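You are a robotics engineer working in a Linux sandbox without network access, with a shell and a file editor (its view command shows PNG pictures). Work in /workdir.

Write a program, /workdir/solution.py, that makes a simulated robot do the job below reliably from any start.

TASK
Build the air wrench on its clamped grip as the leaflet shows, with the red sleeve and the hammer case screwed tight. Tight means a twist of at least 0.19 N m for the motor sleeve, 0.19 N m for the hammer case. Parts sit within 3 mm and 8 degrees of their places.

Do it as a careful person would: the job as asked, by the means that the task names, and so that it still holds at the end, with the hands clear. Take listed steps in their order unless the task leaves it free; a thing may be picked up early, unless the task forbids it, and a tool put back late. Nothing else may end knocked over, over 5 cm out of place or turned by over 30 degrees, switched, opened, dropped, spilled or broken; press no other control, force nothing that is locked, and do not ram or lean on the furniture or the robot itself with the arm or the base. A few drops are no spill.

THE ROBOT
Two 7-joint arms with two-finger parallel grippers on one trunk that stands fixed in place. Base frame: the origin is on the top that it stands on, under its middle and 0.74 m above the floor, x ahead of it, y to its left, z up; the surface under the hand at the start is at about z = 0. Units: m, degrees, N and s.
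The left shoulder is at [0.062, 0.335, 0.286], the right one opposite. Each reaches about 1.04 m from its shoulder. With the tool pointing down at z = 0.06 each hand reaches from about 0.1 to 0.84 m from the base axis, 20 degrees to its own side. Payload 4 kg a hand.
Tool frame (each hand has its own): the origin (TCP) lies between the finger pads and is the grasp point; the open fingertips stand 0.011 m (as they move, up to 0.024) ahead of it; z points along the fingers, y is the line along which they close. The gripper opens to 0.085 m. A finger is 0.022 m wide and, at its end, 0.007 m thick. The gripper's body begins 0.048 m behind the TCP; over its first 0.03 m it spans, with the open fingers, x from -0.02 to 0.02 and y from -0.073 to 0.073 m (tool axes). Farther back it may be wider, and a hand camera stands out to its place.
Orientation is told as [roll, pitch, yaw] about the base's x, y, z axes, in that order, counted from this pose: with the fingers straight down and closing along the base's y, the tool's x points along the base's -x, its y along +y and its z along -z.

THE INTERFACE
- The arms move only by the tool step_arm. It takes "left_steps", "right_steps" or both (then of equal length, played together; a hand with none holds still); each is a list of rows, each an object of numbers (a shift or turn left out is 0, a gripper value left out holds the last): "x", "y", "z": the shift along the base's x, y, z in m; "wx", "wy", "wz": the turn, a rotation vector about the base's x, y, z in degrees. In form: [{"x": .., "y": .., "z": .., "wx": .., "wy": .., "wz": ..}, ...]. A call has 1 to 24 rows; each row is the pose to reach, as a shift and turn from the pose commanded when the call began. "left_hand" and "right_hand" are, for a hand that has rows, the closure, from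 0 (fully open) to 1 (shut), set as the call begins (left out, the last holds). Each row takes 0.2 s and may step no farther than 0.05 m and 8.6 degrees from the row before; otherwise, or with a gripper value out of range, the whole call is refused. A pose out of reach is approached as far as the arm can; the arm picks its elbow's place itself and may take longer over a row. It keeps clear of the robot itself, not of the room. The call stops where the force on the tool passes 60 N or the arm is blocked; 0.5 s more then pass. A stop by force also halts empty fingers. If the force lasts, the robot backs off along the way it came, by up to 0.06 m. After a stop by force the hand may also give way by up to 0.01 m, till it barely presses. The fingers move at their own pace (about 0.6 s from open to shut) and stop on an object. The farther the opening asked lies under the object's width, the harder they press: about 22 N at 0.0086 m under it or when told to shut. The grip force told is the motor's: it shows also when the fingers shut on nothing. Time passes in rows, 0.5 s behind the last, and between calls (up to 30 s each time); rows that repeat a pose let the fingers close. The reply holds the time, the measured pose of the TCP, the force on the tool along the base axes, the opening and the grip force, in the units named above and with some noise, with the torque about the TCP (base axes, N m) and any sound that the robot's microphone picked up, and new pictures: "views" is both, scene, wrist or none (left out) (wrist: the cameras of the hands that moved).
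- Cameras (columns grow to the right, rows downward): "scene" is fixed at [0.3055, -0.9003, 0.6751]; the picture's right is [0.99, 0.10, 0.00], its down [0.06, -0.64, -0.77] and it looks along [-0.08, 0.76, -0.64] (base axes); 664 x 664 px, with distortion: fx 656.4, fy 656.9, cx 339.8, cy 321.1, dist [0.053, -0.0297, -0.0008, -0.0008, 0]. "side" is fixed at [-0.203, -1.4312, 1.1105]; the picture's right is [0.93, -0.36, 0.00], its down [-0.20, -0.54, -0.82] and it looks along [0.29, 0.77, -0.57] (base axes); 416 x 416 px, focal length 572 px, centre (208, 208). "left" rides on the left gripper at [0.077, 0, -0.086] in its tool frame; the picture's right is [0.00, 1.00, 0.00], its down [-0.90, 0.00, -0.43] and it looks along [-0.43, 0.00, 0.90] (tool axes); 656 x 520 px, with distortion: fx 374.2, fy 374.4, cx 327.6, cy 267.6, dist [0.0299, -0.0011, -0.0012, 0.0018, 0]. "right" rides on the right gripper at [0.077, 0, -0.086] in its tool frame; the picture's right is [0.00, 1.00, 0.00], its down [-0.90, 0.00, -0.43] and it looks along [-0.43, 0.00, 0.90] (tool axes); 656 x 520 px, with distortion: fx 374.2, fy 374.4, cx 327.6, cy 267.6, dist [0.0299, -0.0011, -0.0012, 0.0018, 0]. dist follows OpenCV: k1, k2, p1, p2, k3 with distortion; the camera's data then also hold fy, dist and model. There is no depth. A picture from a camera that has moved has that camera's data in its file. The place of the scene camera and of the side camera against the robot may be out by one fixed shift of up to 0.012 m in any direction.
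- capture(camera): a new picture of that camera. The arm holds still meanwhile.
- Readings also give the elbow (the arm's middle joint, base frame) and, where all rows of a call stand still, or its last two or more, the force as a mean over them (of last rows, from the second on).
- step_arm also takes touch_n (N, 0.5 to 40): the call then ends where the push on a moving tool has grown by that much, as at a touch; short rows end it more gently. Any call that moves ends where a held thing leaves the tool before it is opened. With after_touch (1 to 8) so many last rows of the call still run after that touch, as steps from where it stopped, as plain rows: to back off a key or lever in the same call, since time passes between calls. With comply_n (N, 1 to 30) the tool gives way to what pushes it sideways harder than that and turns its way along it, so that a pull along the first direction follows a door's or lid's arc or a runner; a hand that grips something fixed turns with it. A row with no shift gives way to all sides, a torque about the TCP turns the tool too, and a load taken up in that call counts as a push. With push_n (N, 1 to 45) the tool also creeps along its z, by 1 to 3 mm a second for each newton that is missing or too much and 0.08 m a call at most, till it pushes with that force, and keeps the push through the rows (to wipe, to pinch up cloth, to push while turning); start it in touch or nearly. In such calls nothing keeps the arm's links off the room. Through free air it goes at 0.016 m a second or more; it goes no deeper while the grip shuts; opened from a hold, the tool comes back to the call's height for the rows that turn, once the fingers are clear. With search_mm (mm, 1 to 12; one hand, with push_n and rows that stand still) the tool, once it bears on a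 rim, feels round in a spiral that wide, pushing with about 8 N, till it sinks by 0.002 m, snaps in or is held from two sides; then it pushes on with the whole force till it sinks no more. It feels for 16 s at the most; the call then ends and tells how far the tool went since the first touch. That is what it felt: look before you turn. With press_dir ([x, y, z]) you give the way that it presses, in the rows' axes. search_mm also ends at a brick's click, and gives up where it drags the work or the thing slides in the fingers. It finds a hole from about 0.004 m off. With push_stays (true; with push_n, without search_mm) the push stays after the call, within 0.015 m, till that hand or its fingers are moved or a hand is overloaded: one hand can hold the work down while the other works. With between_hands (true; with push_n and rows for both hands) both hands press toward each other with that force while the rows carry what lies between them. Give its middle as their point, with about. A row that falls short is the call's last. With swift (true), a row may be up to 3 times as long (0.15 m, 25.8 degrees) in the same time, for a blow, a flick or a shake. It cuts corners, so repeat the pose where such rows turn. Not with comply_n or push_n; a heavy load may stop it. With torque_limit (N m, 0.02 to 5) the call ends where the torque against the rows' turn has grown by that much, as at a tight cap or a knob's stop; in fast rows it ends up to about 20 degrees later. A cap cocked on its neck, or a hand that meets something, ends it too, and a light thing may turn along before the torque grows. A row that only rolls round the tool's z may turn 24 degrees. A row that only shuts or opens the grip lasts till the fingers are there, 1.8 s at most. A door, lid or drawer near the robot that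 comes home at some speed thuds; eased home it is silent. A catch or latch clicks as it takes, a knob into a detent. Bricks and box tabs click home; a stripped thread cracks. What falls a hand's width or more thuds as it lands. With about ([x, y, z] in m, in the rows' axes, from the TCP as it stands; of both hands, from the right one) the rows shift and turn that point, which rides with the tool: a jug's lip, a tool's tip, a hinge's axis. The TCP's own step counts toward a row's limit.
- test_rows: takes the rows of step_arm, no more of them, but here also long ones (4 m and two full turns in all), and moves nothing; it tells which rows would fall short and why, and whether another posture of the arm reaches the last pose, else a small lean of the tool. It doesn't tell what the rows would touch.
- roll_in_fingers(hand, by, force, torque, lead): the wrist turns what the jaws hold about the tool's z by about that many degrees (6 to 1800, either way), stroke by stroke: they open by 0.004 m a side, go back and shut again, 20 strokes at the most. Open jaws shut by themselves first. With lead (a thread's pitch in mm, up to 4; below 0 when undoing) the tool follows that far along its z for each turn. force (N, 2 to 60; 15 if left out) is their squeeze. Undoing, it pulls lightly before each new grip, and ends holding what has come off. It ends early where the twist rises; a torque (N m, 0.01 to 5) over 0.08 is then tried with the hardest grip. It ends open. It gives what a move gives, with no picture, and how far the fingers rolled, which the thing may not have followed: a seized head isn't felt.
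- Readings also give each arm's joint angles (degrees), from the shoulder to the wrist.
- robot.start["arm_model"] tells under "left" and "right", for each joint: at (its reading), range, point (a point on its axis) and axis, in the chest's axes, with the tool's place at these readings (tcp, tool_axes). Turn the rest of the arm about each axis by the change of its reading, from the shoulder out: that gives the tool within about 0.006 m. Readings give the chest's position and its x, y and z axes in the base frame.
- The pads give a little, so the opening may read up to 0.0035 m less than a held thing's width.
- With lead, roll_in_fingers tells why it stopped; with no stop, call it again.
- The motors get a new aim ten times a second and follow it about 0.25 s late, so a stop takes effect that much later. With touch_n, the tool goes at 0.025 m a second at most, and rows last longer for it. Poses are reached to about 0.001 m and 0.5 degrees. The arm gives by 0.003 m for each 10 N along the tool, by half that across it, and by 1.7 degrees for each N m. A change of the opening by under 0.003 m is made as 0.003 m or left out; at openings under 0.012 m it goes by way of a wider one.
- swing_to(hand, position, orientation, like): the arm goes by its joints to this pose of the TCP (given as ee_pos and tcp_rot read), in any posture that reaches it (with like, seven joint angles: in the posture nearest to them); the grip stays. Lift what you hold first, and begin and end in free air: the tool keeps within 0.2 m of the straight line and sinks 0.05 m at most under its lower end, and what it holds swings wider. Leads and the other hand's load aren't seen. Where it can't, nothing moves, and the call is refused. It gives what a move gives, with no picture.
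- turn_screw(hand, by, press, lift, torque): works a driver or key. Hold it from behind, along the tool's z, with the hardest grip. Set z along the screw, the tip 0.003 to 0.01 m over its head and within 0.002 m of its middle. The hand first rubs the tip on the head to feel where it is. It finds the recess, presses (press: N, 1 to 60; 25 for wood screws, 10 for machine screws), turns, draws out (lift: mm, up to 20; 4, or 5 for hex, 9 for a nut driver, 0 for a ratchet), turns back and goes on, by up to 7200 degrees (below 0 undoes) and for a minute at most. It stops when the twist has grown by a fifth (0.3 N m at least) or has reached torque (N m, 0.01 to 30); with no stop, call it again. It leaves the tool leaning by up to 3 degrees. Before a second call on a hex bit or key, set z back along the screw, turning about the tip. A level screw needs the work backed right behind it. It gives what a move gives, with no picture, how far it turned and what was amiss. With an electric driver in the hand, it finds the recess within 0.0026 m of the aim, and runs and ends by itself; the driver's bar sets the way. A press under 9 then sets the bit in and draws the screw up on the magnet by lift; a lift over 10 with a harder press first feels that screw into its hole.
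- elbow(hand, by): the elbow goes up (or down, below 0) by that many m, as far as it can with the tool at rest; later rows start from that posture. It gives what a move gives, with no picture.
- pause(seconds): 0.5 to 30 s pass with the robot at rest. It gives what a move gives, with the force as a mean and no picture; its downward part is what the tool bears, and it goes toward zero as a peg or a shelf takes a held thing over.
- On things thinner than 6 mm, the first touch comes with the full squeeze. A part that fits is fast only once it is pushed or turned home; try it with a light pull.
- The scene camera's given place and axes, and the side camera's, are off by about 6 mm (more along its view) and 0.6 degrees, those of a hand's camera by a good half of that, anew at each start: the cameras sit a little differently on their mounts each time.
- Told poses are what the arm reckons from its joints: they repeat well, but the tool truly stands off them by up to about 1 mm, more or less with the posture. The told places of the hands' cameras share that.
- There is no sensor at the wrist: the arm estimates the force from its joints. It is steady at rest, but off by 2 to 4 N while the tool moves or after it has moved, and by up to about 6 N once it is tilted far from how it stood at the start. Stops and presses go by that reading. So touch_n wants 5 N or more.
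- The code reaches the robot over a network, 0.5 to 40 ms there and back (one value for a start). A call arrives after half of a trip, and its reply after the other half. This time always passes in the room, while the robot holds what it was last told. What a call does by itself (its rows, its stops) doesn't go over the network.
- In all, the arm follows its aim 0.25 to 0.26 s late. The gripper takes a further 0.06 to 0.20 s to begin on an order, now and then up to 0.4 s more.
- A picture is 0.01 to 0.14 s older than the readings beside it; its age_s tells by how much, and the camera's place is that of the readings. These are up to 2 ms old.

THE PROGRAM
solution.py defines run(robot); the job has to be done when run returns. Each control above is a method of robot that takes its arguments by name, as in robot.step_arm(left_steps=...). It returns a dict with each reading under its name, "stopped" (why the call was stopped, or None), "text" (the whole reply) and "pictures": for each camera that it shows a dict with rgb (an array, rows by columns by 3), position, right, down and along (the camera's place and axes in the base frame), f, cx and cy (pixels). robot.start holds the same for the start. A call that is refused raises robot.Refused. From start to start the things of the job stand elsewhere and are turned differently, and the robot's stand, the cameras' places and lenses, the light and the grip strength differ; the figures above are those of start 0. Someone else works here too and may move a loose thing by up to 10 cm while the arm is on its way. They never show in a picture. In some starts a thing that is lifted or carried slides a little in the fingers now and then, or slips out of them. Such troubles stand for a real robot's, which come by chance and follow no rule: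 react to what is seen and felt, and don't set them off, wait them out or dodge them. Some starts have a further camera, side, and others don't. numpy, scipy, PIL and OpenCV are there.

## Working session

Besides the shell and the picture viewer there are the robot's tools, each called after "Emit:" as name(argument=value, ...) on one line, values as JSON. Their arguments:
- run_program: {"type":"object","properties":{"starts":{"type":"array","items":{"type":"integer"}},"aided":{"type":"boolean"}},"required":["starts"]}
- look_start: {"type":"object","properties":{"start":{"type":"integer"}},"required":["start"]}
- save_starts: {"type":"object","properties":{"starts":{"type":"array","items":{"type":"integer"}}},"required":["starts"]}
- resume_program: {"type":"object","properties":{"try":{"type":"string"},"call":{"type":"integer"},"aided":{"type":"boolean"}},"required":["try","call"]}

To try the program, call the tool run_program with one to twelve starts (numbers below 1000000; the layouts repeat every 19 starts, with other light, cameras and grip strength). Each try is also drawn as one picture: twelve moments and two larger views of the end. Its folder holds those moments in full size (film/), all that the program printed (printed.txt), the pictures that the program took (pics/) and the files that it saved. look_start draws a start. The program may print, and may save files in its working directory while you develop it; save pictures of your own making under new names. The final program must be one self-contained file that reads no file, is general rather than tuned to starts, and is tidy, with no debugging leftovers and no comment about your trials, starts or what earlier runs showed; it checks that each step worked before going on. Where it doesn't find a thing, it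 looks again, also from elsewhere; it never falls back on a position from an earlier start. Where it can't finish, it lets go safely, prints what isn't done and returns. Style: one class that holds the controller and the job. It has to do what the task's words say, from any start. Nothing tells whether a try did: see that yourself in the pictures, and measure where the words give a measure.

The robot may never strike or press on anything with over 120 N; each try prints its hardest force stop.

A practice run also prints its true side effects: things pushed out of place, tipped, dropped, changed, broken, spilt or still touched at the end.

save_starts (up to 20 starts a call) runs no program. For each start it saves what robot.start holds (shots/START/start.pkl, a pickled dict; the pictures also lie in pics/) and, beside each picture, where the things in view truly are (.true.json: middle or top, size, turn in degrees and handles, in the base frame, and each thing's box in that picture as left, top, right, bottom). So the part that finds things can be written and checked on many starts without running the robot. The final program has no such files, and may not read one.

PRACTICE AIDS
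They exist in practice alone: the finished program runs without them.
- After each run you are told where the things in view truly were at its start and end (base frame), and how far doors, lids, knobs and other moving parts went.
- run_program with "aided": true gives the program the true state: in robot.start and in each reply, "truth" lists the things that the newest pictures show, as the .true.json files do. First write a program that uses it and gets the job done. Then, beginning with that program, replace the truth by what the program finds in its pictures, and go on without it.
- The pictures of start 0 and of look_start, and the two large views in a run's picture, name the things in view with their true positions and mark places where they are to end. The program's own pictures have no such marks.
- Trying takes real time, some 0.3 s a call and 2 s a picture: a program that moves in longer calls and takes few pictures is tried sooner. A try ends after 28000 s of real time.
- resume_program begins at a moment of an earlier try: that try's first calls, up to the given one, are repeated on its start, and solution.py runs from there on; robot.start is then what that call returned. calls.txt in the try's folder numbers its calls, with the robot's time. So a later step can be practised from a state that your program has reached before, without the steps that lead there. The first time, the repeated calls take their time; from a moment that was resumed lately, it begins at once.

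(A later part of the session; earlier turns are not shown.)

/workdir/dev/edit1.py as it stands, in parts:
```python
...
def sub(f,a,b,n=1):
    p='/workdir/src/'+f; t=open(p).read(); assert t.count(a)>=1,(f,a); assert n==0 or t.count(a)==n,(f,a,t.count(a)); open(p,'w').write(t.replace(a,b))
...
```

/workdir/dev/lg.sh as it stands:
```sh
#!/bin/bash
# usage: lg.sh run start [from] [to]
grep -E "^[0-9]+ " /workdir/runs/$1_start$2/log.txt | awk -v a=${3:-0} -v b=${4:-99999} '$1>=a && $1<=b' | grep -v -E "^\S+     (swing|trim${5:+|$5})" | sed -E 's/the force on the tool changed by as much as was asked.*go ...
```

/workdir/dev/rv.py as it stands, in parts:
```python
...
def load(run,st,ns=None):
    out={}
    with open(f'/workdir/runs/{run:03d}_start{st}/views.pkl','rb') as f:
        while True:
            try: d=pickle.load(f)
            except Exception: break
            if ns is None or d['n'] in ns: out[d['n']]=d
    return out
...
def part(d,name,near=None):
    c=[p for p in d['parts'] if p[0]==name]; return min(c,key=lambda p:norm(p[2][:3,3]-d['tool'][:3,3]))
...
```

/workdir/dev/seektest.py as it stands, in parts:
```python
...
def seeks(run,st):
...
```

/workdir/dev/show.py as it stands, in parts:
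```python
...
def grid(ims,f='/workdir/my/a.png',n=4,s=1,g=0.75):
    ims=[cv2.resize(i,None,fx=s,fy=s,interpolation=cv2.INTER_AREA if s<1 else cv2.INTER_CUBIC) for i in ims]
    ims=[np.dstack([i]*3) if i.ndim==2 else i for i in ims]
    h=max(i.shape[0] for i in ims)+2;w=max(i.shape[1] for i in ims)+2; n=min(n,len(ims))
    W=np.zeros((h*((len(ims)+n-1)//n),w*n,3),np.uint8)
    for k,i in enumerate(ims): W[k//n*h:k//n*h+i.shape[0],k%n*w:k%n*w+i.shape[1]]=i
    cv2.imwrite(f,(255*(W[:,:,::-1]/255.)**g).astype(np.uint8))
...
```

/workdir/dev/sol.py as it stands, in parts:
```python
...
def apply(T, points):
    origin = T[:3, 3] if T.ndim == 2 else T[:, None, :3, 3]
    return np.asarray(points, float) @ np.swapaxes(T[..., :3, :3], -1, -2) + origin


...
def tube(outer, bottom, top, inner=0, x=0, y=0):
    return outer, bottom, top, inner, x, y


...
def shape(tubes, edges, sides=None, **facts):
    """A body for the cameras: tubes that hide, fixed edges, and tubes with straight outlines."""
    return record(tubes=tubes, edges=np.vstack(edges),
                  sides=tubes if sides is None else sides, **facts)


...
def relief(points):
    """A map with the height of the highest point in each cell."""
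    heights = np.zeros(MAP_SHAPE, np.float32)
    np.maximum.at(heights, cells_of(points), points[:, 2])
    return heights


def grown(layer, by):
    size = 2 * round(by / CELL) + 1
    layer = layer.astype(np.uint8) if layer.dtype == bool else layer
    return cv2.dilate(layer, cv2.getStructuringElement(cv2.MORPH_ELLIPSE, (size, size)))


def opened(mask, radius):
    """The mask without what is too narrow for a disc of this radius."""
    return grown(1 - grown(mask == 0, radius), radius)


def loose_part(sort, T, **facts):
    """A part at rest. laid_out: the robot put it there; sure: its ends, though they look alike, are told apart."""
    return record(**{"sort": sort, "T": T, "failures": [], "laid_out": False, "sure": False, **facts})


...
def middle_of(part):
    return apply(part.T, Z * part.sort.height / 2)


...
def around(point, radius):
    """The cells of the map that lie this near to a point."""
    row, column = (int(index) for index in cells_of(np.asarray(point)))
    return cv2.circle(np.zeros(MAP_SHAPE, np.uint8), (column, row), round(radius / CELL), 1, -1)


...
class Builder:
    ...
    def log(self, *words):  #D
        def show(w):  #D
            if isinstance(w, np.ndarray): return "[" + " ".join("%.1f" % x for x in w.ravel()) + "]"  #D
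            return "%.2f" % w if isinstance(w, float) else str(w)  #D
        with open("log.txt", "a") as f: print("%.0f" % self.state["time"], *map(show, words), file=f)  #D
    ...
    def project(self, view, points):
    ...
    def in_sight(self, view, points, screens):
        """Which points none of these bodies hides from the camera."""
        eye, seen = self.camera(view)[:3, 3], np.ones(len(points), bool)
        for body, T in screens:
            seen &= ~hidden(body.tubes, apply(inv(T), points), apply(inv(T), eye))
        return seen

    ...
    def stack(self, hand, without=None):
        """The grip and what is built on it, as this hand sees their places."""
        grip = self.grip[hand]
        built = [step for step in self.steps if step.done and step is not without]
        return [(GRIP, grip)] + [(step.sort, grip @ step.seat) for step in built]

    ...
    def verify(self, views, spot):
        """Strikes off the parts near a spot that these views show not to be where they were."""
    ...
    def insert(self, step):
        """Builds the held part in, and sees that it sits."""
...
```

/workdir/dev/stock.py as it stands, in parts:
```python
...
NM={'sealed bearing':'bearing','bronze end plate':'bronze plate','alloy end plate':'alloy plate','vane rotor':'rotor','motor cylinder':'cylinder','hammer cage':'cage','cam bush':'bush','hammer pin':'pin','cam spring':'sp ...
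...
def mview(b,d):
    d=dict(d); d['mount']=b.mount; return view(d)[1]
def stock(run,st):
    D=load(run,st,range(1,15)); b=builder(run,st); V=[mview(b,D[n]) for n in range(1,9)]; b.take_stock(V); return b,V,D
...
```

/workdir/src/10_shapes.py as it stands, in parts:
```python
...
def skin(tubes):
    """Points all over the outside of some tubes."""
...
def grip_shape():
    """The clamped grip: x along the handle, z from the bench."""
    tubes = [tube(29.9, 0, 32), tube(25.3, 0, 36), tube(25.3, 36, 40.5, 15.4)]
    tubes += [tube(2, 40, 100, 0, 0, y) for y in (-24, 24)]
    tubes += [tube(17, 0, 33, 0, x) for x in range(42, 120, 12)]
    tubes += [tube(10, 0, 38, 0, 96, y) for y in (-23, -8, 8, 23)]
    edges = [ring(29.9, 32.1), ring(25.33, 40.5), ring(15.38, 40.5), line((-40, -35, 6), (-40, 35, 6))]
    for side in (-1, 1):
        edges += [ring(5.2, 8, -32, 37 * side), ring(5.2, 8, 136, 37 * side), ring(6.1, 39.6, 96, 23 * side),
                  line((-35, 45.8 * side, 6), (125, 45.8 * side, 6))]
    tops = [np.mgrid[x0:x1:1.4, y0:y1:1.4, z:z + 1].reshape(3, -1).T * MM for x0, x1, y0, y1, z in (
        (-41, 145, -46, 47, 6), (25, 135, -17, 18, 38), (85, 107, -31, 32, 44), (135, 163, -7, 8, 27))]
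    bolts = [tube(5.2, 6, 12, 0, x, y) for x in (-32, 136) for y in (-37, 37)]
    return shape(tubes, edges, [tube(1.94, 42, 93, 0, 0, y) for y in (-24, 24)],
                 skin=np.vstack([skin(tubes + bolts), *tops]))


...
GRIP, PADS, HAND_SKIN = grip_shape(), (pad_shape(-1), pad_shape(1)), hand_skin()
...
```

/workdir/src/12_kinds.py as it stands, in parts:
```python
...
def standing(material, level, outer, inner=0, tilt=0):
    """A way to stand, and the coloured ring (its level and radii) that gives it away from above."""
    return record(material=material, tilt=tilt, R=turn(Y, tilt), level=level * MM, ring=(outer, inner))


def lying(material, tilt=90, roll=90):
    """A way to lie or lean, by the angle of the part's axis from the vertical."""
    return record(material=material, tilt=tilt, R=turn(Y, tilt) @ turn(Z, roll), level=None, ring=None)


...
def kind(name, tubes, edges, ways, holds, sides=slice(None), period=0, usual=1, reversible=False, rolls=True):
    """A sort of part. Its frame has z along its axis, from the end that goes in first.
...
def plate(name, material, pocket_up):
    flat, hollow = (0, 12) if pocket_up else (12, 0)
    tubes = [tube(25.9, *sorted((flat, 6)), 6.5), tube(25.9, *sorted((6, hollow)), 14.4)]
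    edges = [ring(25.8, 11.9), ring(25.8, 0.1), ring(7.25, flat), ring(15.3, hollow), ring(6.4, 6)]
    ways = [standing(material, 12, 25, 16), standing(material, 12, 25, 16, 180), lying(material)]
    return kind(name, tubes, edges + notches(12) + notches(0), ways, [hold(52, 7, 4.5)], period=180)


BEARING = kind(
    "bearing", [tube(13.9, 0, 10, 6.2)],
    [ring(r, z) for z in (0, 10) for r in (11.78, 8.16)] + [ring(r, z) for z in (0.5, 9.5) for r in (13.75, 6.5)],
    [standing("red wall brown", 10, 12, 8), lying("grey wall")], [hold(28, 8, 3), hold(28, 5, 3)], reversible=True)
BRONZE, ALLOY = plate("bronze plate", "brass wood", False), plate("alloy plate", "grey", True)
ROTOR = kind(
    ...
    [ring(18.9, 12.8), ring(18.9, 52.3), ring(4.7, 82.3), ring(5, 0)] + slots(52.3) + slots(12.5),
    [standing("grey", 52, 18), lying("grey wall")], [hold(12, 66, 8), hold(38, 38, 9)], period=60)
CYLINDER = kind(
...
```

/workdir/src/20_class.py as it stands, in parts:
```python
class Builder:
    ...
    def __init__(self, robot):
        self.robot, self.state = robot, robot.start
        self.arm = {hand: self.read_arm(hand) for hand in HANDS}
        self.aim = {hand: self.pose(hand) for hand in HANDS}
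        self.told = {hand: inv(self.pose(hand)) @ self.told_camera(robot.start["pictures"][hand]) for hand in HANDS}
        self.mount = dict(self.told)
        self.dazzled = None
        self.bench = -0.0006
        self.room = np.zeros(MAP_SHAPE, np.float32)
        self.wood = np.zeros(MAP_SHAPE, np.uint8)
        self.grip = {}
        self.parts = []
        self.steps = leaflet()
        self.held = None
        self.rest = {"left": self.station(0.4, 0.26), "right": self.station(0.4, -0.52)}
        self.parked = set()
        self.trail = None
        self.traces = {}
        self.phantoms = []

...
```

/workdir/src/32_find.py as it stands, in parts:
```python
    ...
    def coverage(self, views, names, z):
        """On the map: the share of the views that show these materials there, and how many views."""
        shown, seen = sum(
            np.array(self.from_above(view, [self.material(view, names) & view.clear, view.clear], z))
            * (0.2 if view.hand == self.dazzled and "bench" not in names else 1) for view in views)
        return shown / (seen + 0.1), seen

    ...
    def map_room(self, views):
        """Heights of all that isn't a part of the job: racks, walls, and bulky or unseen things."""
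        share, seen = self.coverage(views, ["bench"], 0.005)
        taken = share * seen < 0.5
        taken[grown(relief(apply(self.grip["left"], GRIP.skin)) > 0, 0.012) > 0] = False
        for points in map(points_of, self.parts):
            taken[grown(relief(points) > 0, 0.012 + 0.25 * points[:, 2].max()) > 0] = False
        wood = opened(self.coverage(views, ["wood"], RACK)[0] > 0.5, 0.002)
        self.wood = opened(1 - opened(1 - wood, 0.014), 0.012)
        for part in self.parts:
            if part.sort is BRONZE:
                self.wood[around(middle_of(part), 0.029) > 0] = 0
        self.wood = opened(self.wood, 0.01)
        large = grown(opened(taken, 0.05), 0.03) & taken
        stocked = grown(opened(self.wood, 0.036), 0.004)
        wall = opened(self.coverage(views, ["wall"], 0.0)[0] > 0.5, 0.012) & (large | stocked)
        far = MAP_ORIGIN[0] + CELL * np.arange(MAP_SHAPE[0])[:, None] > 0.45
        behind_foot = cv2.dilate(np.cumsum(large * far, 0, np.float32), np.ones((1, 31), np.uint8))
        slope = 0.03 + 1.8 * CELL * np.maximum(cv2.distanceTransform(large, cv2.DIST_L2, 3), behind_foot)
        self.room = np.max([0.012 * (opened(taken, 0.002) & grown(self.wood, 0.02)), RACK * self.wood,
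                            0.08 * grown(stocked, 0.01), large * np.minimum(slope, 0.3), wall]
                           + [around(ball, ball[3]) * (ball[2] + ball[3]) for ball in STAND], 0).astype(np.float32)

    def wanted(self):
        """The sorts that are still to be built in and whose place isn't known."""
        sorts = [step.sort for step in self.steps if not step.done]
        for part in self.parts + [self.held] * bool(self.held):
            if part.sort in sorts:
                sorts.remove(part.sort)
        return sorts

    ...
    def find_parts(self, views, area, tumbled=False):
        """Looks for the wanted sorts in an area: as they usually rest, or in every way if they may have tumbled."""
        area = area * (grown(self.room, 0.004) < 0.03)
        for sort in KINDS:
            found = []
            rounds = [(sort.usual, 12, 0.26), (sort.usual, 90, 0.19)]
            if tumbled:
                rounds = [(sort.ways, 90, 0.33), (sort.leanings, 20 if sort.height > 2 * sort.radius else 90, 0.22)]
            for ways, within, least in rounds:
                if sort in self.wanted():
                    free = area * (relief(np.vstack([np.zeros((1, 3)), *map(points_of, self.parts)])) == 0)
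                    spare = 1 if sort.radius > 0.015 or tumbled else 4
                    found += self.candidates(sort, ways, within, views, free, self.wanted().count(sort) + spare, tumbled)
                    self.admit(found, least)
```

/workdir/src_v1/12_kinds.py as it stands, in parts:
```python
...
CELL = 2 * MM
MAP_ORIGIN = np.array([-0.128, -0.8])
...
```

```bash
cd /workdir/dev; ./lg.sh 016 3012 500 900 | head -90; echo; ./lg.sh 016 3009 400 640 | head -70
```

```text
507     look 68
507   sight 0.76 [-0.6 0.1] 
507   held 0.33 1
507   SLID 0.40 [0.4 0.1 -2.3] [-0.0 0.2 -0.0]
515   in False 33.20 want 37.00 [-0.1 0.1] [4.2 -0.3 -1.1]
578   screw 107.80 None 940.00 []
586 MISHAP the thread doesn't take the sleeve
599     look 69
599   held 0.35 1
599   SLID 0.47 [0.6 0.1 2.5] [-0.1 0.6]
604   down True [-0.2 -0.0 -3.0] [-0.9 -0.2 2.3]
607 PICK sleeve 180.00 [480.0 280.0 40.4] right 60.00 [260.0 -135.0] 12.97 73.00 [500.0 300.0 29.4]
620     look 70
620   seen sleeve 0.05 [1.0 1.0] 
620   wider sleeve 0.05 [0.2 -16.1] 
620   wider sleeve 0.05 [1.0 1.0] 
620 MISHAP the sleeve is not where it was
623 SEEK ['sleeve'] [480.0 280.0]
635     look 71
640     look 72
648     look 73
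648   FOUND sleeve 0.45 0.45378533 [473.7 225.3 40.4] 180.00
648 PICK sleeve 180.00 [473.7 225.3 40.4] left 60.00 [90.0 0.0] 0.26 73.00 None
659     look 74
659   seen sleeve 0.40 [-0.2 -0.4] 
665   at [0.4 0.2 -0.3] False False
666   shut 59.70 [0.1 0.6 -0.1] [2.0 0.6 -0.3]
675     look 75
675   sight 0.78 [0.5 -0.6] 
675   held 0.44 1
682   in False 35.32 want 37.00 [0.1 -0.0] [0.9 1.7 6.6]
746   screw 107.20 None 940.00 []
754 MISHAP the thread doesn't take the sleeve
767     look 76
767   held 0.40 1
772   down True [0.1 0.3 -0.6] [1.2 -0.9 1.7]
775 PICK sleeve 180.00 [480.0 280.0 40.4] right 60.00 [260.0 -135.0] 12.97 73.00 [500.0 300.0 29.4]
788     look 77
788   seen sleeve 0.28 [1.6 -0.3] 
788   wider sleeve 0.28 [1.6 -0.3] 
788   wider sleeve 0.28 [1.6 -0.3] 
792   at [-0.1 -0.2 -0.2] False False
793   shut 59.70 [0.2 -0.2 -0.1] [-5.2 1.5 3.9]
796 REFUSED it found no way there; nothing moved [74.2 58.7 5.7 58.2 46.3 56.8 -95.8] [68.0 56.7 0.0 72.8 65.2 35.4 81.5]
808     look 78
808   held 0.17 1
808   SLID 0.28 [1.6 0.0 -3.7] [-0.0 7.9 -0.0]
813   down True [0.4 0.0 -1.4] [-2.6 1.8 3.3]
816 PICK sleeve 90.00 [500.0 300.0 29.4] left 60.00 [90.0 55.0] 12.80 73.00 [240.0 -260.0 40.4]
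829     look 79
829   seen sleeve 0.36 [2.3 0.4] [-0.0 0.0 -0.2]
833   at [-0.3 0.2 -0.4] False False
835   shut 59.70 [-0.0 0.3 -0.3] [2.5 -2.1 -0.8]
836   DETOUR
838   UNCLEAR left [505.6 299.2 221.6] [343.0 18.3 294.0] 0.10
850     look 80
850   held 0.27 1
854   down True [-0.0 -0.4 0.2] [0.9 0.3]
858 PICK sleeve 0.00 [240.0 -260.0 40.4] left 60.00 [90.0 0.0] 0.02 73.00 None
865     look 81
865   seen sleeve 0.42 [-0.5 -1.8] 
869   at [0.1 0.1 -0.4] False False
870   shut 59.70 [0.3 0.1 -0.3] [2.2 0.2 1.3]
877     look 82
877   sight 0.76 [0.3 -0.2] 
877   held 0.44 1
885   in True 38.62 want 37.00 [-0.1 -0.2] [1.3 -0.7 1.9]

400   at [-0.0 0.1 -0.6] False False
401   shut 3.20 [0.0 0.1 -0.6] [0.5 -0.3 1.0]
412     look 50
412   sight 0.71 [-0.7 0.2] [0.0 0.0 0.3]
416   in False 74.12 want 74.00 [-0.5 -0.5] [0.7 0.6 2.6]
420     look 51
421     look 52
421   check 0.42 0.00 else 0.28 4.00 colour 0.94
421 PICK vane 37.28 [330.2 352.4 33.4] left 11.00 [270.0 -30.0] 7.72 24.00 [300.0 140.0 19.4]
434     look 53
434   seen vane 0.29 [2.2 -3.6] [-0.0 0.0 9.1]
434   wider vane 0.29 [2.2 -3.7] [-0.0 -0.0 9.2]
434   wider vane 0.29 [2.2 -3.7] [-0.0 0.0 9.1]
434 MISHAP the vane has moved
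437 PICK vane 37.28 [334.3 349.1 33.4] right 11.00 [270.0 0.0] 7.40 24.00 [540.0 -160.0 19.4]
451     look 54
451   seen vane 0.28 [-0.6 -1.2] [-0.0 0.0 -0.5]
451   wider vane 0.44 [-9.2 -16.7] [0.0 0.0 -0.9]
451 MISHAP the vane has moved
454 PICK vane 0.00 [340.9 365.4 22.4] left 3.00 [0.0 0.0 4.5] 1.95 16.00 None
464     look 55
464   seen vane 0.44 [0.6 0.7] [0.0 0.0 0.7]
464   wider vane 0.44 [0.6 0.7] [0.0 0.0 0.7]
466   at [-0.5 0.3 -0.0] False False
467   shut 3.20 [0.4 0.4 0.1] [0.5 0.9 0.7]
474     look 56
474   sight 0.77 [-0.0 -0.5] [0.0 0.0 -0.0]
480   in False 74.11 want 74.00 [-1.1 -0.4] [-0.6 1.2 1.8]
484     look 57
485     look 58
485   check 0.37 0.00 else 0.28 4.00 colour 0.94
485 PICK vane 37.28 [324.9 332.3 33.4] right 11.00 [270.0 -15.0] 6.91 24.00 [540.0 -160.0 19.4]
497     look 59
497   seen vane 0.27 [-0.1 -0.6] [-0.0 0.0 -4.4]
497   wider vane 0.43 [12.8 -12.0] [-0.0 0.0 -4.2]
497 MISHAP the vane has moved
500 PICK vane 37.28 [336.8 320.2 33.4] right 11.00 [270.0 -15.0] 6.60 24.00 [540.0 -160.0 19.4]
502     look 60
502   seen vane 0.28 [0.5 -1.1] [0.0 -0.0 4.4]
502   wider vane 0.28 [0.8 -2.8] [0.0 -0.0 4.2]
502   wider vane 0.28 [0.5 -1.2] [0.0 -0.0 4.4]
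506   at [1.0 0.5 -0.7] False False
507   shut 0.00 [-0.7 -1.0 0.2] [1.3 0.2 -0.2]
507 MISHAP the vane is not between the fingers
509 SEEK ['vane'] [338.2 319.2]
519     look 61
524     look 62
532     look 63
532   FOUND vane 0.48 0.7475435 [368.5 191.7 22.4] 0.00
532 PICK vane 0.00 [368.5 191.7 22.4] left 3.00 [0.0 0.0 4.5] 0.89 16.00 None
540     look 64
540   seen vane 0.48 [0.2 0.6] [0.0 0.0 0.7]
540   wider vane 0.48 [0.2 0.6] [0.0 0.0 0.7]
542   at [0.3 -0.1 0.1] False False
543   shut 3.20 [-0.3 -0.1 0.1] [0.2 1.1 1.3]
550     look 65
550   sight 0.74 [-0.3 0.1] [0.0 0.0 -2.8]
554   in False 73.41 want 74.00 [0.2 -0.5] [0.8 2.6 3.2]
558     look 66
559     look 67
559   check 0.43 0.00 else 0.29 4.00 colour 0.94
559 PICK alloy plate 0.00 [57.7 222.6 5.4] right 52.00 [60.0 -15.0] 5.89 65.00 [560.0 -140.0 5.4]
574     look 68
574   seen alloy plate 0.51 [-0.7 0.2] [0.0 0.0 0.3]
574   wider alloy plate 0.51 [-0.7 0.2] [0.0 0.0 0.3]
578   at [0.2 -0.2 -3.0] True False
580   shut 52.10 [0.0 0.2 0.4] [0.0 -1.6 6.4]
592     look 69
592   held 0.55 1
597   down True [0.1 -0.0 -0.4] [0.5 0.9 1.6]
```

```bash
cd /workdir/dev; ls ../runs/016_start3002/film; cat ../runs/016_start3002/printed.txt | head -40; python3 - <<'E'
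from rv import *
import glob
fs=sorted(glob.glob('../runs/016_start3002/film/*.png'))[6:10]
grid([cv2.imread(f)[...,::-1] for f in fs],n=2,s=1,g=1)
E
```

```text
00_0s.png
01_59s.png
02_121s.png
03_168s.png
04_283s.png
05_440s.png
06_740s.png
07_984s.png
08_1235s.png
09_1450s.png
10_1794s.png
11_2175s.png
Trying again: the vane is not in the fingers
Trying again: the cage is not in the fingers
Trying again: the pin is not where it was
Trying again: the pin is not where it was
Trying again: the pin is not where it was
Trying again: the spring is not in the fingers
Trying again: the spring is not between the fingers
Trying again: the spring is not between the fingers
Trying again: the spring is not between the fingers
Trying again: the spring can't be reached
Trying again: the spring is not in the fingers
Trying again: the spring is not where it was
Trying again: the spring is not where it was
Trying again: the spring is not where it was
Trying again: the spring can't be reached
Trying again: the spring is not between the fingers
Trying again: the spring is not between the fingers
Trying again: the spring can't be reached
Trying again: the spring is not between the fingers
Trying again: the spring can't be reached
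Trying again: the spring is not between the fingers
Trying again: the spring is not between the fingers
Trying again: the spring is not between the fingers
Trying again: the spring is not between the fingers
Trying again: the spring is not between the fingers
Trying again: the spring is not where it was
Trying again: the spring can't be reached
Trying again: the spring is not between the fingers
Trying again: the spring is not between the fingers
Gave up: the spring is not between the fingers. Not built in: spring, anvil, case
```

View /workdir/my/a.png

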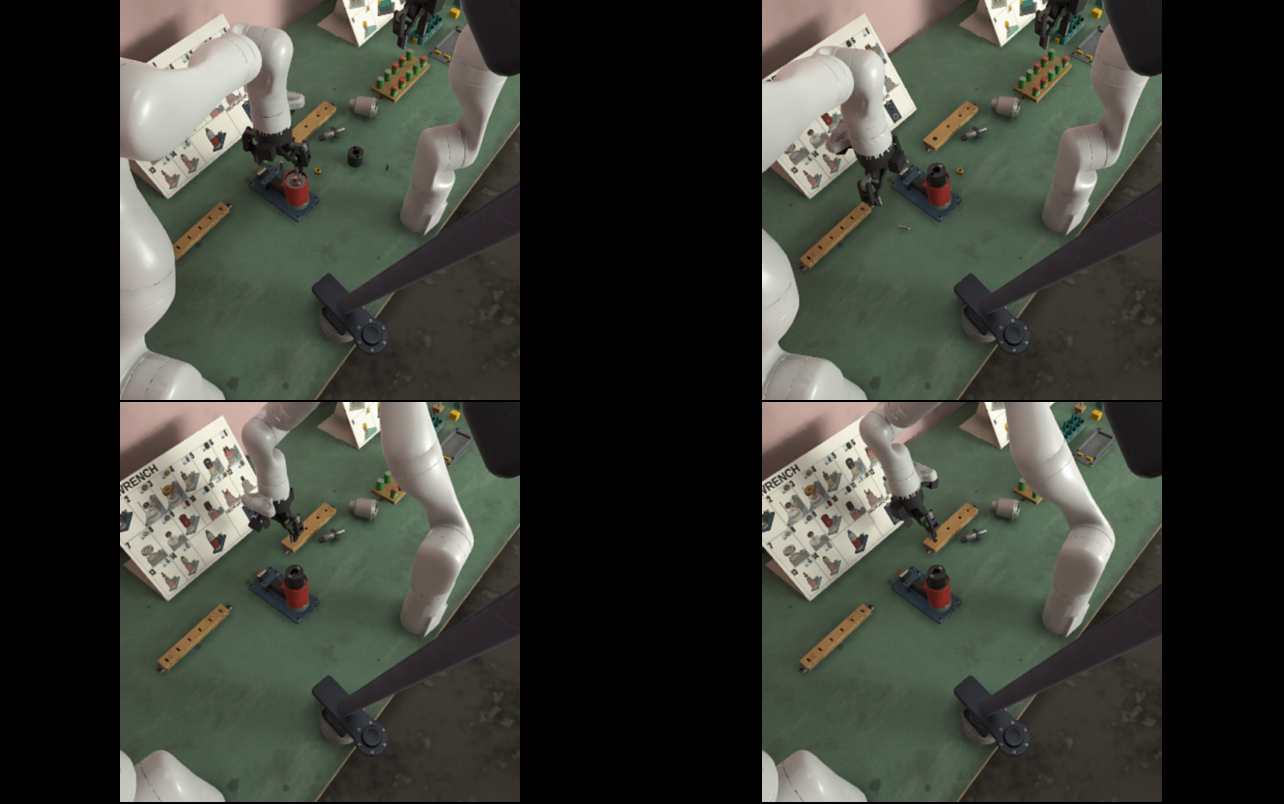

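```bash
cd /workdir/dev; cat > drops.py <<'E'
import re,glob,numpy as np,sys
for p in sorted(glob.glob('/workdir/runs/0%s_start*/log.txt'%(sys.argv[1] if len(sys.argv)>1 else '1*'))):
    L=open(p).read().split('\n'); shut=0
    for k,l in enumerate(L):
        if '  shut' in l: shut=int(l.split()[0])
        m=re.match(r'(\d+) LOST (\D+) (\S+) \[(.*)\]',l)
        if m:
            drill='DRILL' in L[k-1]; a=np.array(m[4].split(),float); o=''
            for x in L[k+1:]:
                f=re.match(r'(\d+) +FOUND '+m[2]+r' (\S+) (\S+) \[(.*)\] (\S+)',x)
                if f: b=np.array(f[4].split(),float); o='-> %s d=%.0f tilt %s s%s'%(b.round(),np.linalg.norm((b-a)[:2]),f[5],f[2]); break
                if ' LOST' in x: break
            if not drill or len(sys.argv)>2: print(p.split('/')[-2],m[1],'D'*drill,m[2],'+%ds'%(int(m[1])-shut),a.round(),o)
E
python3 drops.py
```

```text
011_start0 354  vane +2s [408. 112.  52.] -> [407. 112.  22.] d=1 tilt 0.00 s0.35
011_start1 116  bearing +5s [509. 212. 134.] -> [428. 218.   4.] d=81 tilt 0.00 s0.38
011_start1 146  bearing +1s [460. 147.  35.] -> [466. 137.   4.] d=12 tilt 0.00 s0.43
011_start1 186  bearing +5s [399.  12. 115.] -> [414. -30.   4.] d=45 tilt 0.00 s0.44
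011_start1 459  vane +1s [409. 112.  48.] -> [407. 112.  22.] d=2 tilt 0.00 s0.41
011_start1 675  sleeve +2s [273.  32.  60.] -> [287.  21.  29.] d=18 tilt 90.00 s0.54
011_start3 303  vane +4s [355. 284.  87.] -> [358. 322.   9.] d=38 tilt 56.92 s0.26
011_start3 346  vane +1s [342. 366.  44.] -> [340. 366.  22.] d=2 tilt 0.00 s0.36
013_start1009 123  bearing +6s [279.  88. 132.] -> [237.   6.  20.] d=92 tilt 90.00 s0.47
013_start1012 139  bronze plate +2s [415. 305.  36.] -> [414. 304.   5.] d=1 tilt 0.00 s0.58
013_start1012 2228  cage +4s [208. 219. 111.] -> [210. 221.  21.] d=2 tilt 0.00 s0.27
013_start3 670  pin +4s [ 505. -280.  105.] -> [ 495. -263.    3.] d=19 tilt 90.00 s0.42
013_start3 732  pin +1s [ 494. -262.   26.] -> [ 494. -268.    3.] d=6 tilt 90.00 s0.43
016_start3002 333  vane +5s [375. -44. 132.] -> [402. -15.   1.] d=40 tilt 90.00 s0.50
016_start3002 687  cage +5s [ 296. -146.  195.] -> [ 301. -336.   21.] d=189 tilt 0.00 s0.49
016_start3002 1143  spring +4s [ 404. -151.  155.] -> [ 470. -216.    8.] d=93 tilt 82.89 s0.25
016_start3002 1371  spring +2s [ 469. -213.   12.] -> [ 468. -214.   10.] d=1 tilt 12.45 s0.22
016_start3007 824  anvil +8s [ 198. -244.  159.] -> [ 234. -352.   12.] d=114 tilt 96.38 s0.47
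016_start3008 288  vane +1s [413.  78.  46.] -> [412.  78.  22.] d=1 tilt 0.00 s0.41
016_start3009 247  vane +1s [368. 193.  47.] -> [330. 352.  33.] d=164 tilt 37.28 s0.28
```

```bash
cd /workdir; cp -r src src_v4; cd dev; cat edit1.py; cat > e1.py <<'E'
from edit1 import *
import re
k='/workdir/src/12_kinds.py'; s=open(k).read()
s=s.replace('standing("grey",','standing(STEEL,').replace('lying("grey wall"','lying(STEEL')
s=s.replace('BEARING = kind(','STEEL = "grey wall"  # it may mirror the wall\nBEARING = kind(',1).replace('plate("alloy plate", "grey", True)','plate("alloy plate", STEEL, True)')
open(k,'w').write(s)
sub('10_shapes.py','''        (-41, 145, -46, 47, 6), (25, 135, -17, 18, 38), (85, 107, -31, 32, 44), (135, 163, -7, 8, 27))]
    bolts = [tube(5.2, 6, 12, 0, x, y) for x in (-32, 136) for y in (-37, 37)]
''','''        (-41, 145, -46, 47, 6), (25, 135, -17, 18, 38), (85, 107, -31, 32, 44))]
    bolts = [tube(5.2, 6, 12, 0, x, y) for x in (-32, 136) for y in (-37, 37)]
    inlet = [tube(7, 12, 27, 0, x) for x in range(135, 158, 7)]
''')
sub('10_shapes.py','skin(tubes + bolts)','skin(tubes + bolts + inlet)')
sub('20_class.py','''        self.grip = {}
''','''        self.fittings = np.zeros((0, 3))
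        self.grip = {}
''')
sub('32_find.py','''        self.wood = opened(self.wood, 0.01)
''','''        self.wood = opened(self.wood, 0.01)
        clips = (self.coverage(views, STEEL.split(), 0.004)[0] > 0.4) & grown(self.wood, 0.024) & ~occupied
        handle = GRIP.skin[(GRIP.skin[:, 2] > 0.0065) & (norm(GRIP.skin[:, :2], axis=1) > 0.032)]
        self.fittings = np.vstack([apply(self.grip["left"], handle),
                                   np.insert(np.argwhere(clips) * CELL + MAP_ORIGIN, 2, 0.004, axis=1)])
''')
sub('32_find.py','''        for points in map(points_of, self.parts):
            taken[grown(relief(points) > 0, 0.012 + 0.25 * points[:, 2].max()) > 0] = False
''','''        for points in map(points_of, self.parts):
            taken[grown(relief(points) > 0, 0.012 + 0.25 * points[:, 2].max()) > 0] = False
        occupied = self.footprints() > 0
''')
sub('32_find.py','''    def wanted(self):''','''    def footprints(self):
        return relief(np.vstack([np.zeros((1, 3)), *map(points_of, self.parts)]))

    def mask_known(self, view):
        """Blanks the fixed metal and the known parts in a view, lest they pass for a missing part."""
        height, width = view.clear.shape
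        uv = np.round(self.project(view, np.vstack([self.fittings, *map(points_of, self.parts)]))).astype(int)
        columns, rows = uv[((uv >= 0) & (uv < [width, height])).all(1)].T
        known = np.zeros_like(view.clear)
        known[rows, columns] = 1
        view.clear[cv2.dilate(known, np.ones((7, 7), np.uint8)) > 0] = 0

    def wanted(self):''')
sub('32_find.py','''free = area * (relief(np.vstack([np.zeros((1, 3)), *map(points_of, self.parts)])) == 0)''','''free = area * (self.footprints() == 0)''')
sub('32_find.py','''        area = area * (grown(self.room, 0.004) < 0.03)
''','''        area = area * (grown(self.room, 0.004) < 0.03)
        for view in views * tumbled:
            self.mask_known(view)
''')
E
python3 e1.py; python3 build.py; cat > t1.py <<'E'
from seektest import *
ims=[]
for run,st,ns in ((16,3002,(119,121,125)),(16,3009,(29,30,31))):
    b,V,D=stock(run,st); print([k.name for k in b.wanted()],len(b.fittings)); D=load(run,st,ns)
    for n in ns:
        d=D[n]; b.parts=[loose_part(KN[n],T) for n,_,T in d['parts']]; v=mview(b,d); b.mask_known(v); im=v.soft.copy(); im[v.clear==0]=im[v.clear==0]//2+np.uint8([100,0,100]); ims.append(im)
grid(ims,n=3,s=1)
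E
./lg.sh 016 3009 235 300; python3 t1.py
```

```text
import re
def sub(f,a,b,n=1):
    p='/workdir/src/'+f; t=open(p).read(); assert t.count(a)>=1,(f,a); assert n==0 or t.count(a)==n,(f,a,t.count(a)); open(p,'w').write(t.replace(a,b))
def method(f,name,new):
    p='/workdir/src/'+f; t=open(p).read()
    m=re.search(r'(    @staticmethod\n)?    def %s\(.*?(?=\n\n(?:    def |    @|    # --|\ndef )|\n  #D\n|\n*\Z)'%name,t,re.S); assert m,name
    open(p,'w').write(t[:m.start()]+new.strip('\n')+t[m.end():])
235     look 32
235   check 0.50 0.00 else 0.29 4.00 colour True
235 PICK vane 0.00 [368.2 192.5 22.4] right 3.00 [0.0 0.0 4.5] 1.09 16.00 None
242     look 33
242   seen vane 0.44 [0.3 0.8] [0.0 0.0 0.5]
242   wider vane 0.44 [0.4 0.8] [0.0 0.0 0.5]
244   at [0.1 -0.2 -0.5] False False
246   shut 3.20 [-0.2 -0.3 -0.3] [-0.3 2.7 -0.1]
247 STOP right the held thing left the tool; the commanded pose is now the [0.1 -0.2 -5.8] [373.1 193.8 79.7] 
247 LOST vane 0.00 [368.5 193.1 46.9]
247 MISHAP the vane is not in the fingers
249 SEEK ['vane'] [368.5 193.1]
260     look 34
265     look 35
273     look 36
273   FOUND vane 0.28 0.6059137 [330.2 352.4 33.4] 37.28
273 PICK vane 0.00 [362.0 226.9 22.4] left 3.00 [0.0 0.0 4.5] 1.25 16.00 None
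[] 25886
[] 25863
```

View /workdir/my/a.png

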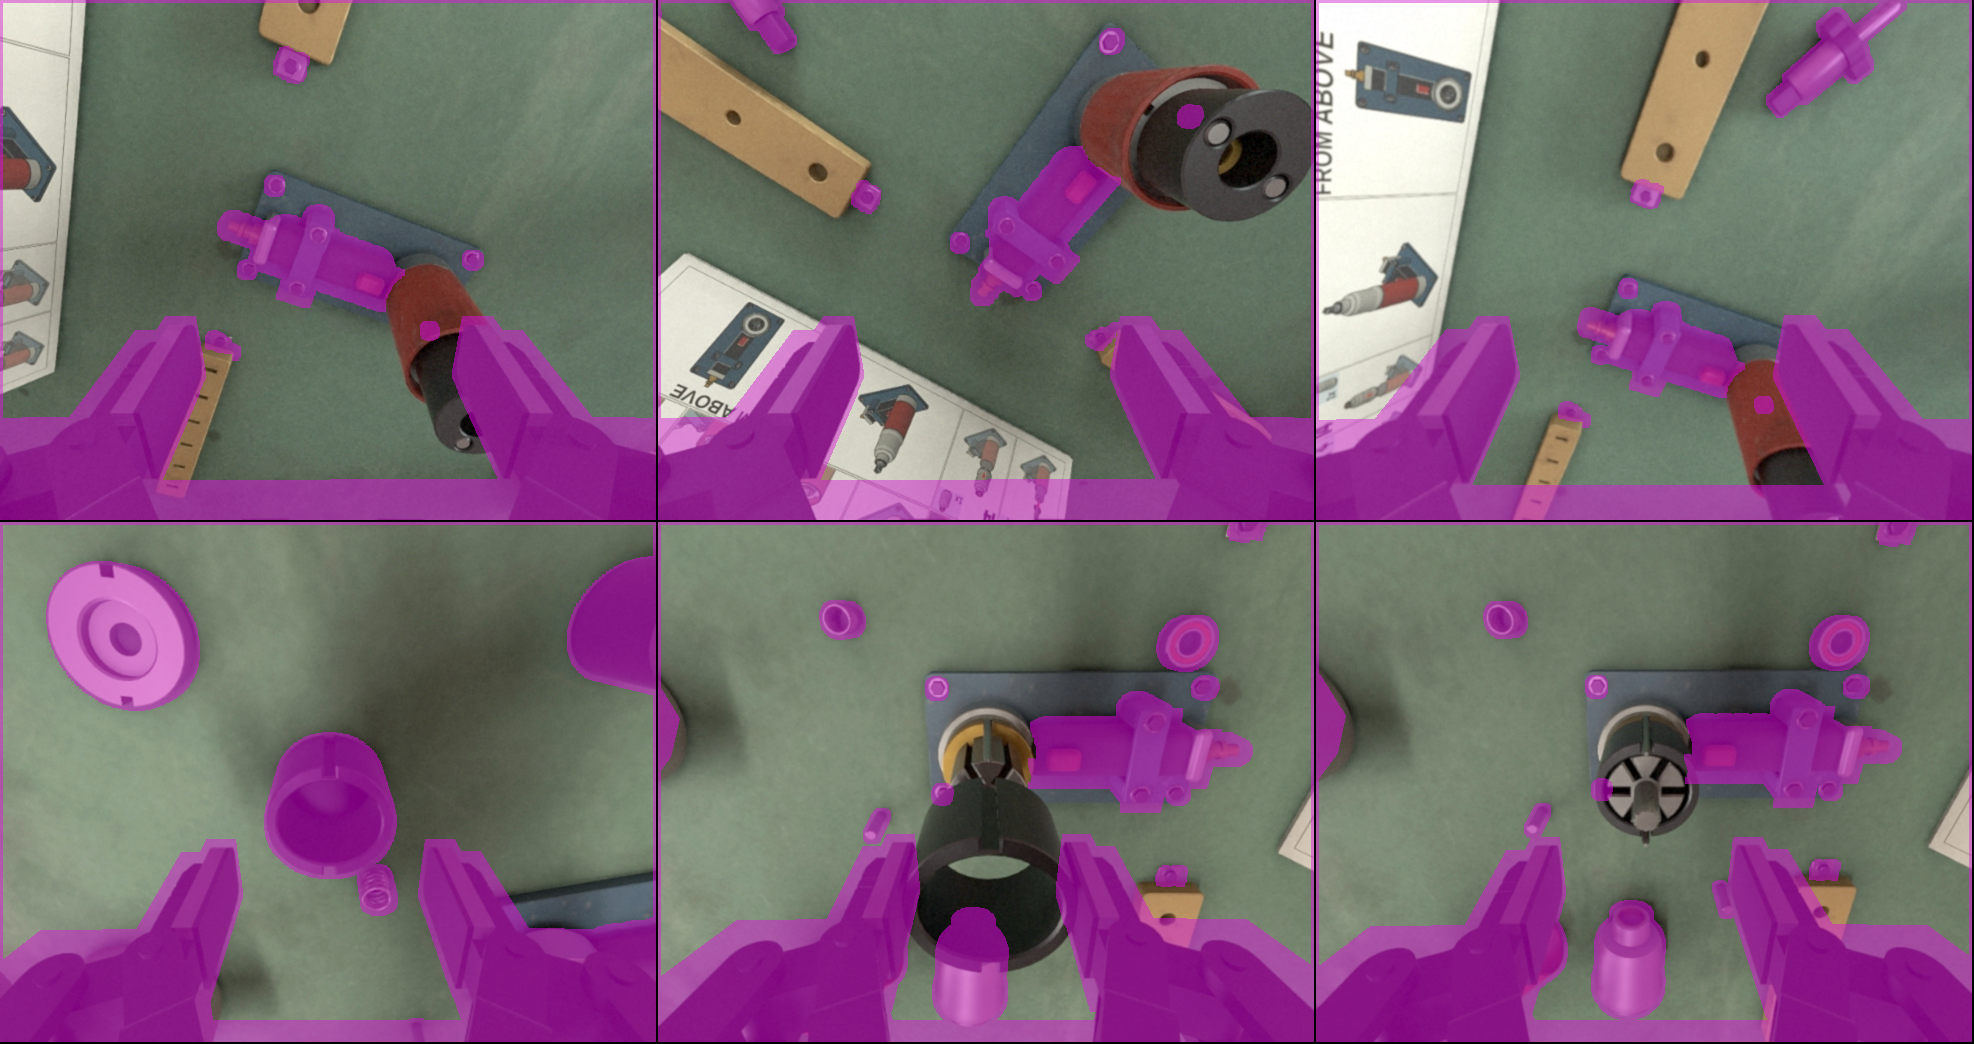

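```bash
cd /workdir/dev; cat > e1.py <<'E'
from edit1 import *
sub('32_find.py','''        height, width = view.clear.shape
        uv = np.round(self.project(view, np.vstack([self.fittings, *map(points_of, self.parts)]))).astype(int)
        columns, rows = uv[((uv >= 0) & (uv < [width, height])).all(1)].T
''','''        points = np.vstack([self.fittings, *map(points_of, self.parts)])
        uv = np.round(self.project(view, points[self.in_sight(view, points, self.stack("left")[1:])])).astype(int)
        columns, rows = uv[((uv >= 0) & (uv < view.clear.shape[::-1])).all(1)].T
''')
E
python3 e1.py; python3 build.py; cat > seek2.py <<'E'
from seektest import *
def test(run,st,t0=0,t1=1e9):
    b,V,D=stock(run,st); S=[s for s in seeks(run,st) if s[3] and t0<=s[0]<=t1]; D=load(run,st,sum((s[3] for s in S),[])); stocked=list(b.parts)
    for t,names,spot,ns in S:
        d=D[ns[-1]]
        for s,(n,seat) in zip(b.steps,d['stack']+[(None,None)]*20):
            s.done=n is not None
            if s.done: s.seat=seat
        b.parts=[loose_part(KN[n],T) for n,_,T in d['parts']]; W=[mview(b,D[n]) for n in ns]; t_=time.time(); n0=len(b.parts); b.verify(W,spot); known=list(b.parts); w=[k.name for k in b.wanted()]
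        b.find_parts(W,around(spot,.19),True); o=f'{st} t{t} n{ns[0]} {time.time()-t_:.0f}s {w} gone{n0-len(known)}'
        for p in b.parts[len(known):]:
            c=[x for x in d['truth'] or [] if NM.get(x['name'])==p.sort.name]; o+=' | %s %s t%.0f s%.2f m%.2f'%(p.sort.name[:5],np.round(middle_of(p)*1e3).astype(int),math.degrees(math.acos(min(1,abs(p.T[2,2])))),p.score,p.merit)
            if c: x=min(c,key=lambda x:norm(middle_of(p)-x['centre'])); o+=' err %.0f t%d'%(norm(middle_of(p)-x['centre'])*1e3,x['tilt'])
        print(o,flush=True)
if __name__=='__main__':
    for a in sys.argv[2:]: test(int(sys.argv[1]),*map(int,a.split(':')))
E
(python3 seek2.py 16 3002:0:1800 3009 > o1.txt 2>&1 &  python3 seek2.py 16 3003:0:1100 3007 3008 3010 3011 3012 > o2.txt 2>&1; wait); cat o1.txt o2.txt
```

```text
3002 t335 n45 7s ['vane'] gone0 | vane [402 -15   1] t90 s0.49 m0.77 err 2 t90
3002 t690 n75 42s ['cage'] gone0 | cage [ 330 -103   34] t79 s0.31 m0.35 err 233 t0
3002 t705 n78 7s ['cage'] gone0 | cage [323 -99  28] t90 s0.41 m0.32 err 236 t0
3002 t752 n81 7s ['cage'] gone0 | cage [ 301 -336   21] t0 s0.49 m0.82 err 2 t0
3002 t898 n95 11s ['pin'] gone0 | pin [264  43   3] t90 s0.30 m0.87 err 2 t90
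3002 t969 n101 10s ['pin'] gone0 | pin [310 -12   3] t90 s0.24 m0.72 err 4 t90
3002 t1010 n105 12s ['pin'] gone0 | pin [307  -8   3] t90 s0.27 m0.82 err 1 t90
3002 t1145 n119 12s ['spring'] gone0 | sprin [225 -64  10] t12 s0.23 m0.55
3002 t1193 n123 11s ['spring'] gone0
3002 t1244 n127 11s ['spring'] gone0 | sprin [ 319 -138   17] t51 s0.23 m0.44
3002 t1291 n131 11s ['spring'] gone0 | sprin [ 320 -136   16] t51 s0.26 m0.42
3002 t1324 n134 12s ['spring'] gone0 | sprin [ 304 -123  162] t0 s0.24 m0.54
3002 t1373 n138 11s ['spring'] gone0 | sprin [ 319 -138   17] t51 s0.24 m0.43
3002 t1417 n142 12s ['spring'] gone0 | sprin [ 319 -137   17] t51 s0.25 m0.45
3002 t1454 n146 11s ['spring'] gone0 | sprin [ 319 -137   16] t51 s0.28 m0.45
3002 t1498 n150 10s ['spring'] gone0 | sprin [ 319 -136   17] t51 s0.27 m0.41
3002 t1530 n153 11s ['spring'] gone0
3002 t1577 n157 11s ['spring'] gone0
3002 t1624 n161 10s ['spring'] gone0 | sprin [ 319 -137   16] t51 s0.28 m0.44
3002 t1656 n164 11s ['spring'] gone0
3002 t1674 n167 10s ['spring'] gone0
3002 t1724 n171 10s ['spring'] gone0
3002 t1756 n174 11s ['spring'] gone0 | sprin [ 304 -123  162] t0 s0.23 m0.51
3009 t249 n34 4s ['vane'] gone0 | vane [368 192  22] t0 s0.38 m0.55 err 1 t0
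3009 t509 n61 2s ['vane'] gone0 | vane [369 192  22] t0 s0.44 m0.75 err 1 t0
3003 t637 n76 12s ['pin'] gone0
3003 t684 n80 12s ['pin'] gone0
3003 t711 n83 12s ['pin'] gone0 | pin [ 278 -169   22] t13 s0.37 m0.43 err 124 t0
3003 t758 n87 11s ['pin'] gone0 | pin [ 324 -101   19] t52 s0.23 m0.41 err 128 t0
3003 t799 n91 11s ['pin'] gone0 | pin [ 323 -106   20] t41 s0.30 m0.59 err 126 t0
3003 t832 n95 11s ['pin'] gone0 | pin [ 321 -103   20] t42 s0.25 m0.61 err 126 t0
3003 t873 n99 11s ['pin'] gone0 | pin [ 321 -103   19] t43 s0.24 m0.66 err 127 t0
3003 t912 n103 11s ['pin'] gone0 | pin [ 321 -103   19] t44 s0.25 m0.60 err 127 t0
3003 t954 n107 11s ['pin'] gone0 | pin [ 324 -106   20] t40 s0.28 m0.60 err 125 t0
3003 t992 n111 12s ['pin'] gone0 | pin [ 321 -103   18] t53 s0.23 m0.51 err 128 t0
3003 t1044 n116 11s ['pin'] gone0 | pin [ 325 -106   20] t37 s0.23 m0.56 err 126 t0
3003 t1082 n120 10s ['pin'] gone0 | pin [ 320 -104   10] t90 s0.29 m0.32 err 135 t0
3007 t826 n94 4s ['anvil'] gone0 | anvil [ 234 -352   12] t84 s0.47 m0.64
3008 t290 n42 4s ['vane'] gone0 | vane [412  78  22] t0 s0.41 m0.59 err 1 t0
3010 t200 n28 3s ['cylinder'] gone0 | cylin [184 112  19] t0 s0.40 m0.86 err 1 t0
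3011 t145 n18 2s ['bearing'] gone0 | beari [440 112   4] t0 s0.43 m0.90 err 1 t0
3012 t623 n71 2s ['sleeve'] gone0 | sleev [474 225  40] t0 s0.45 m0.46
```

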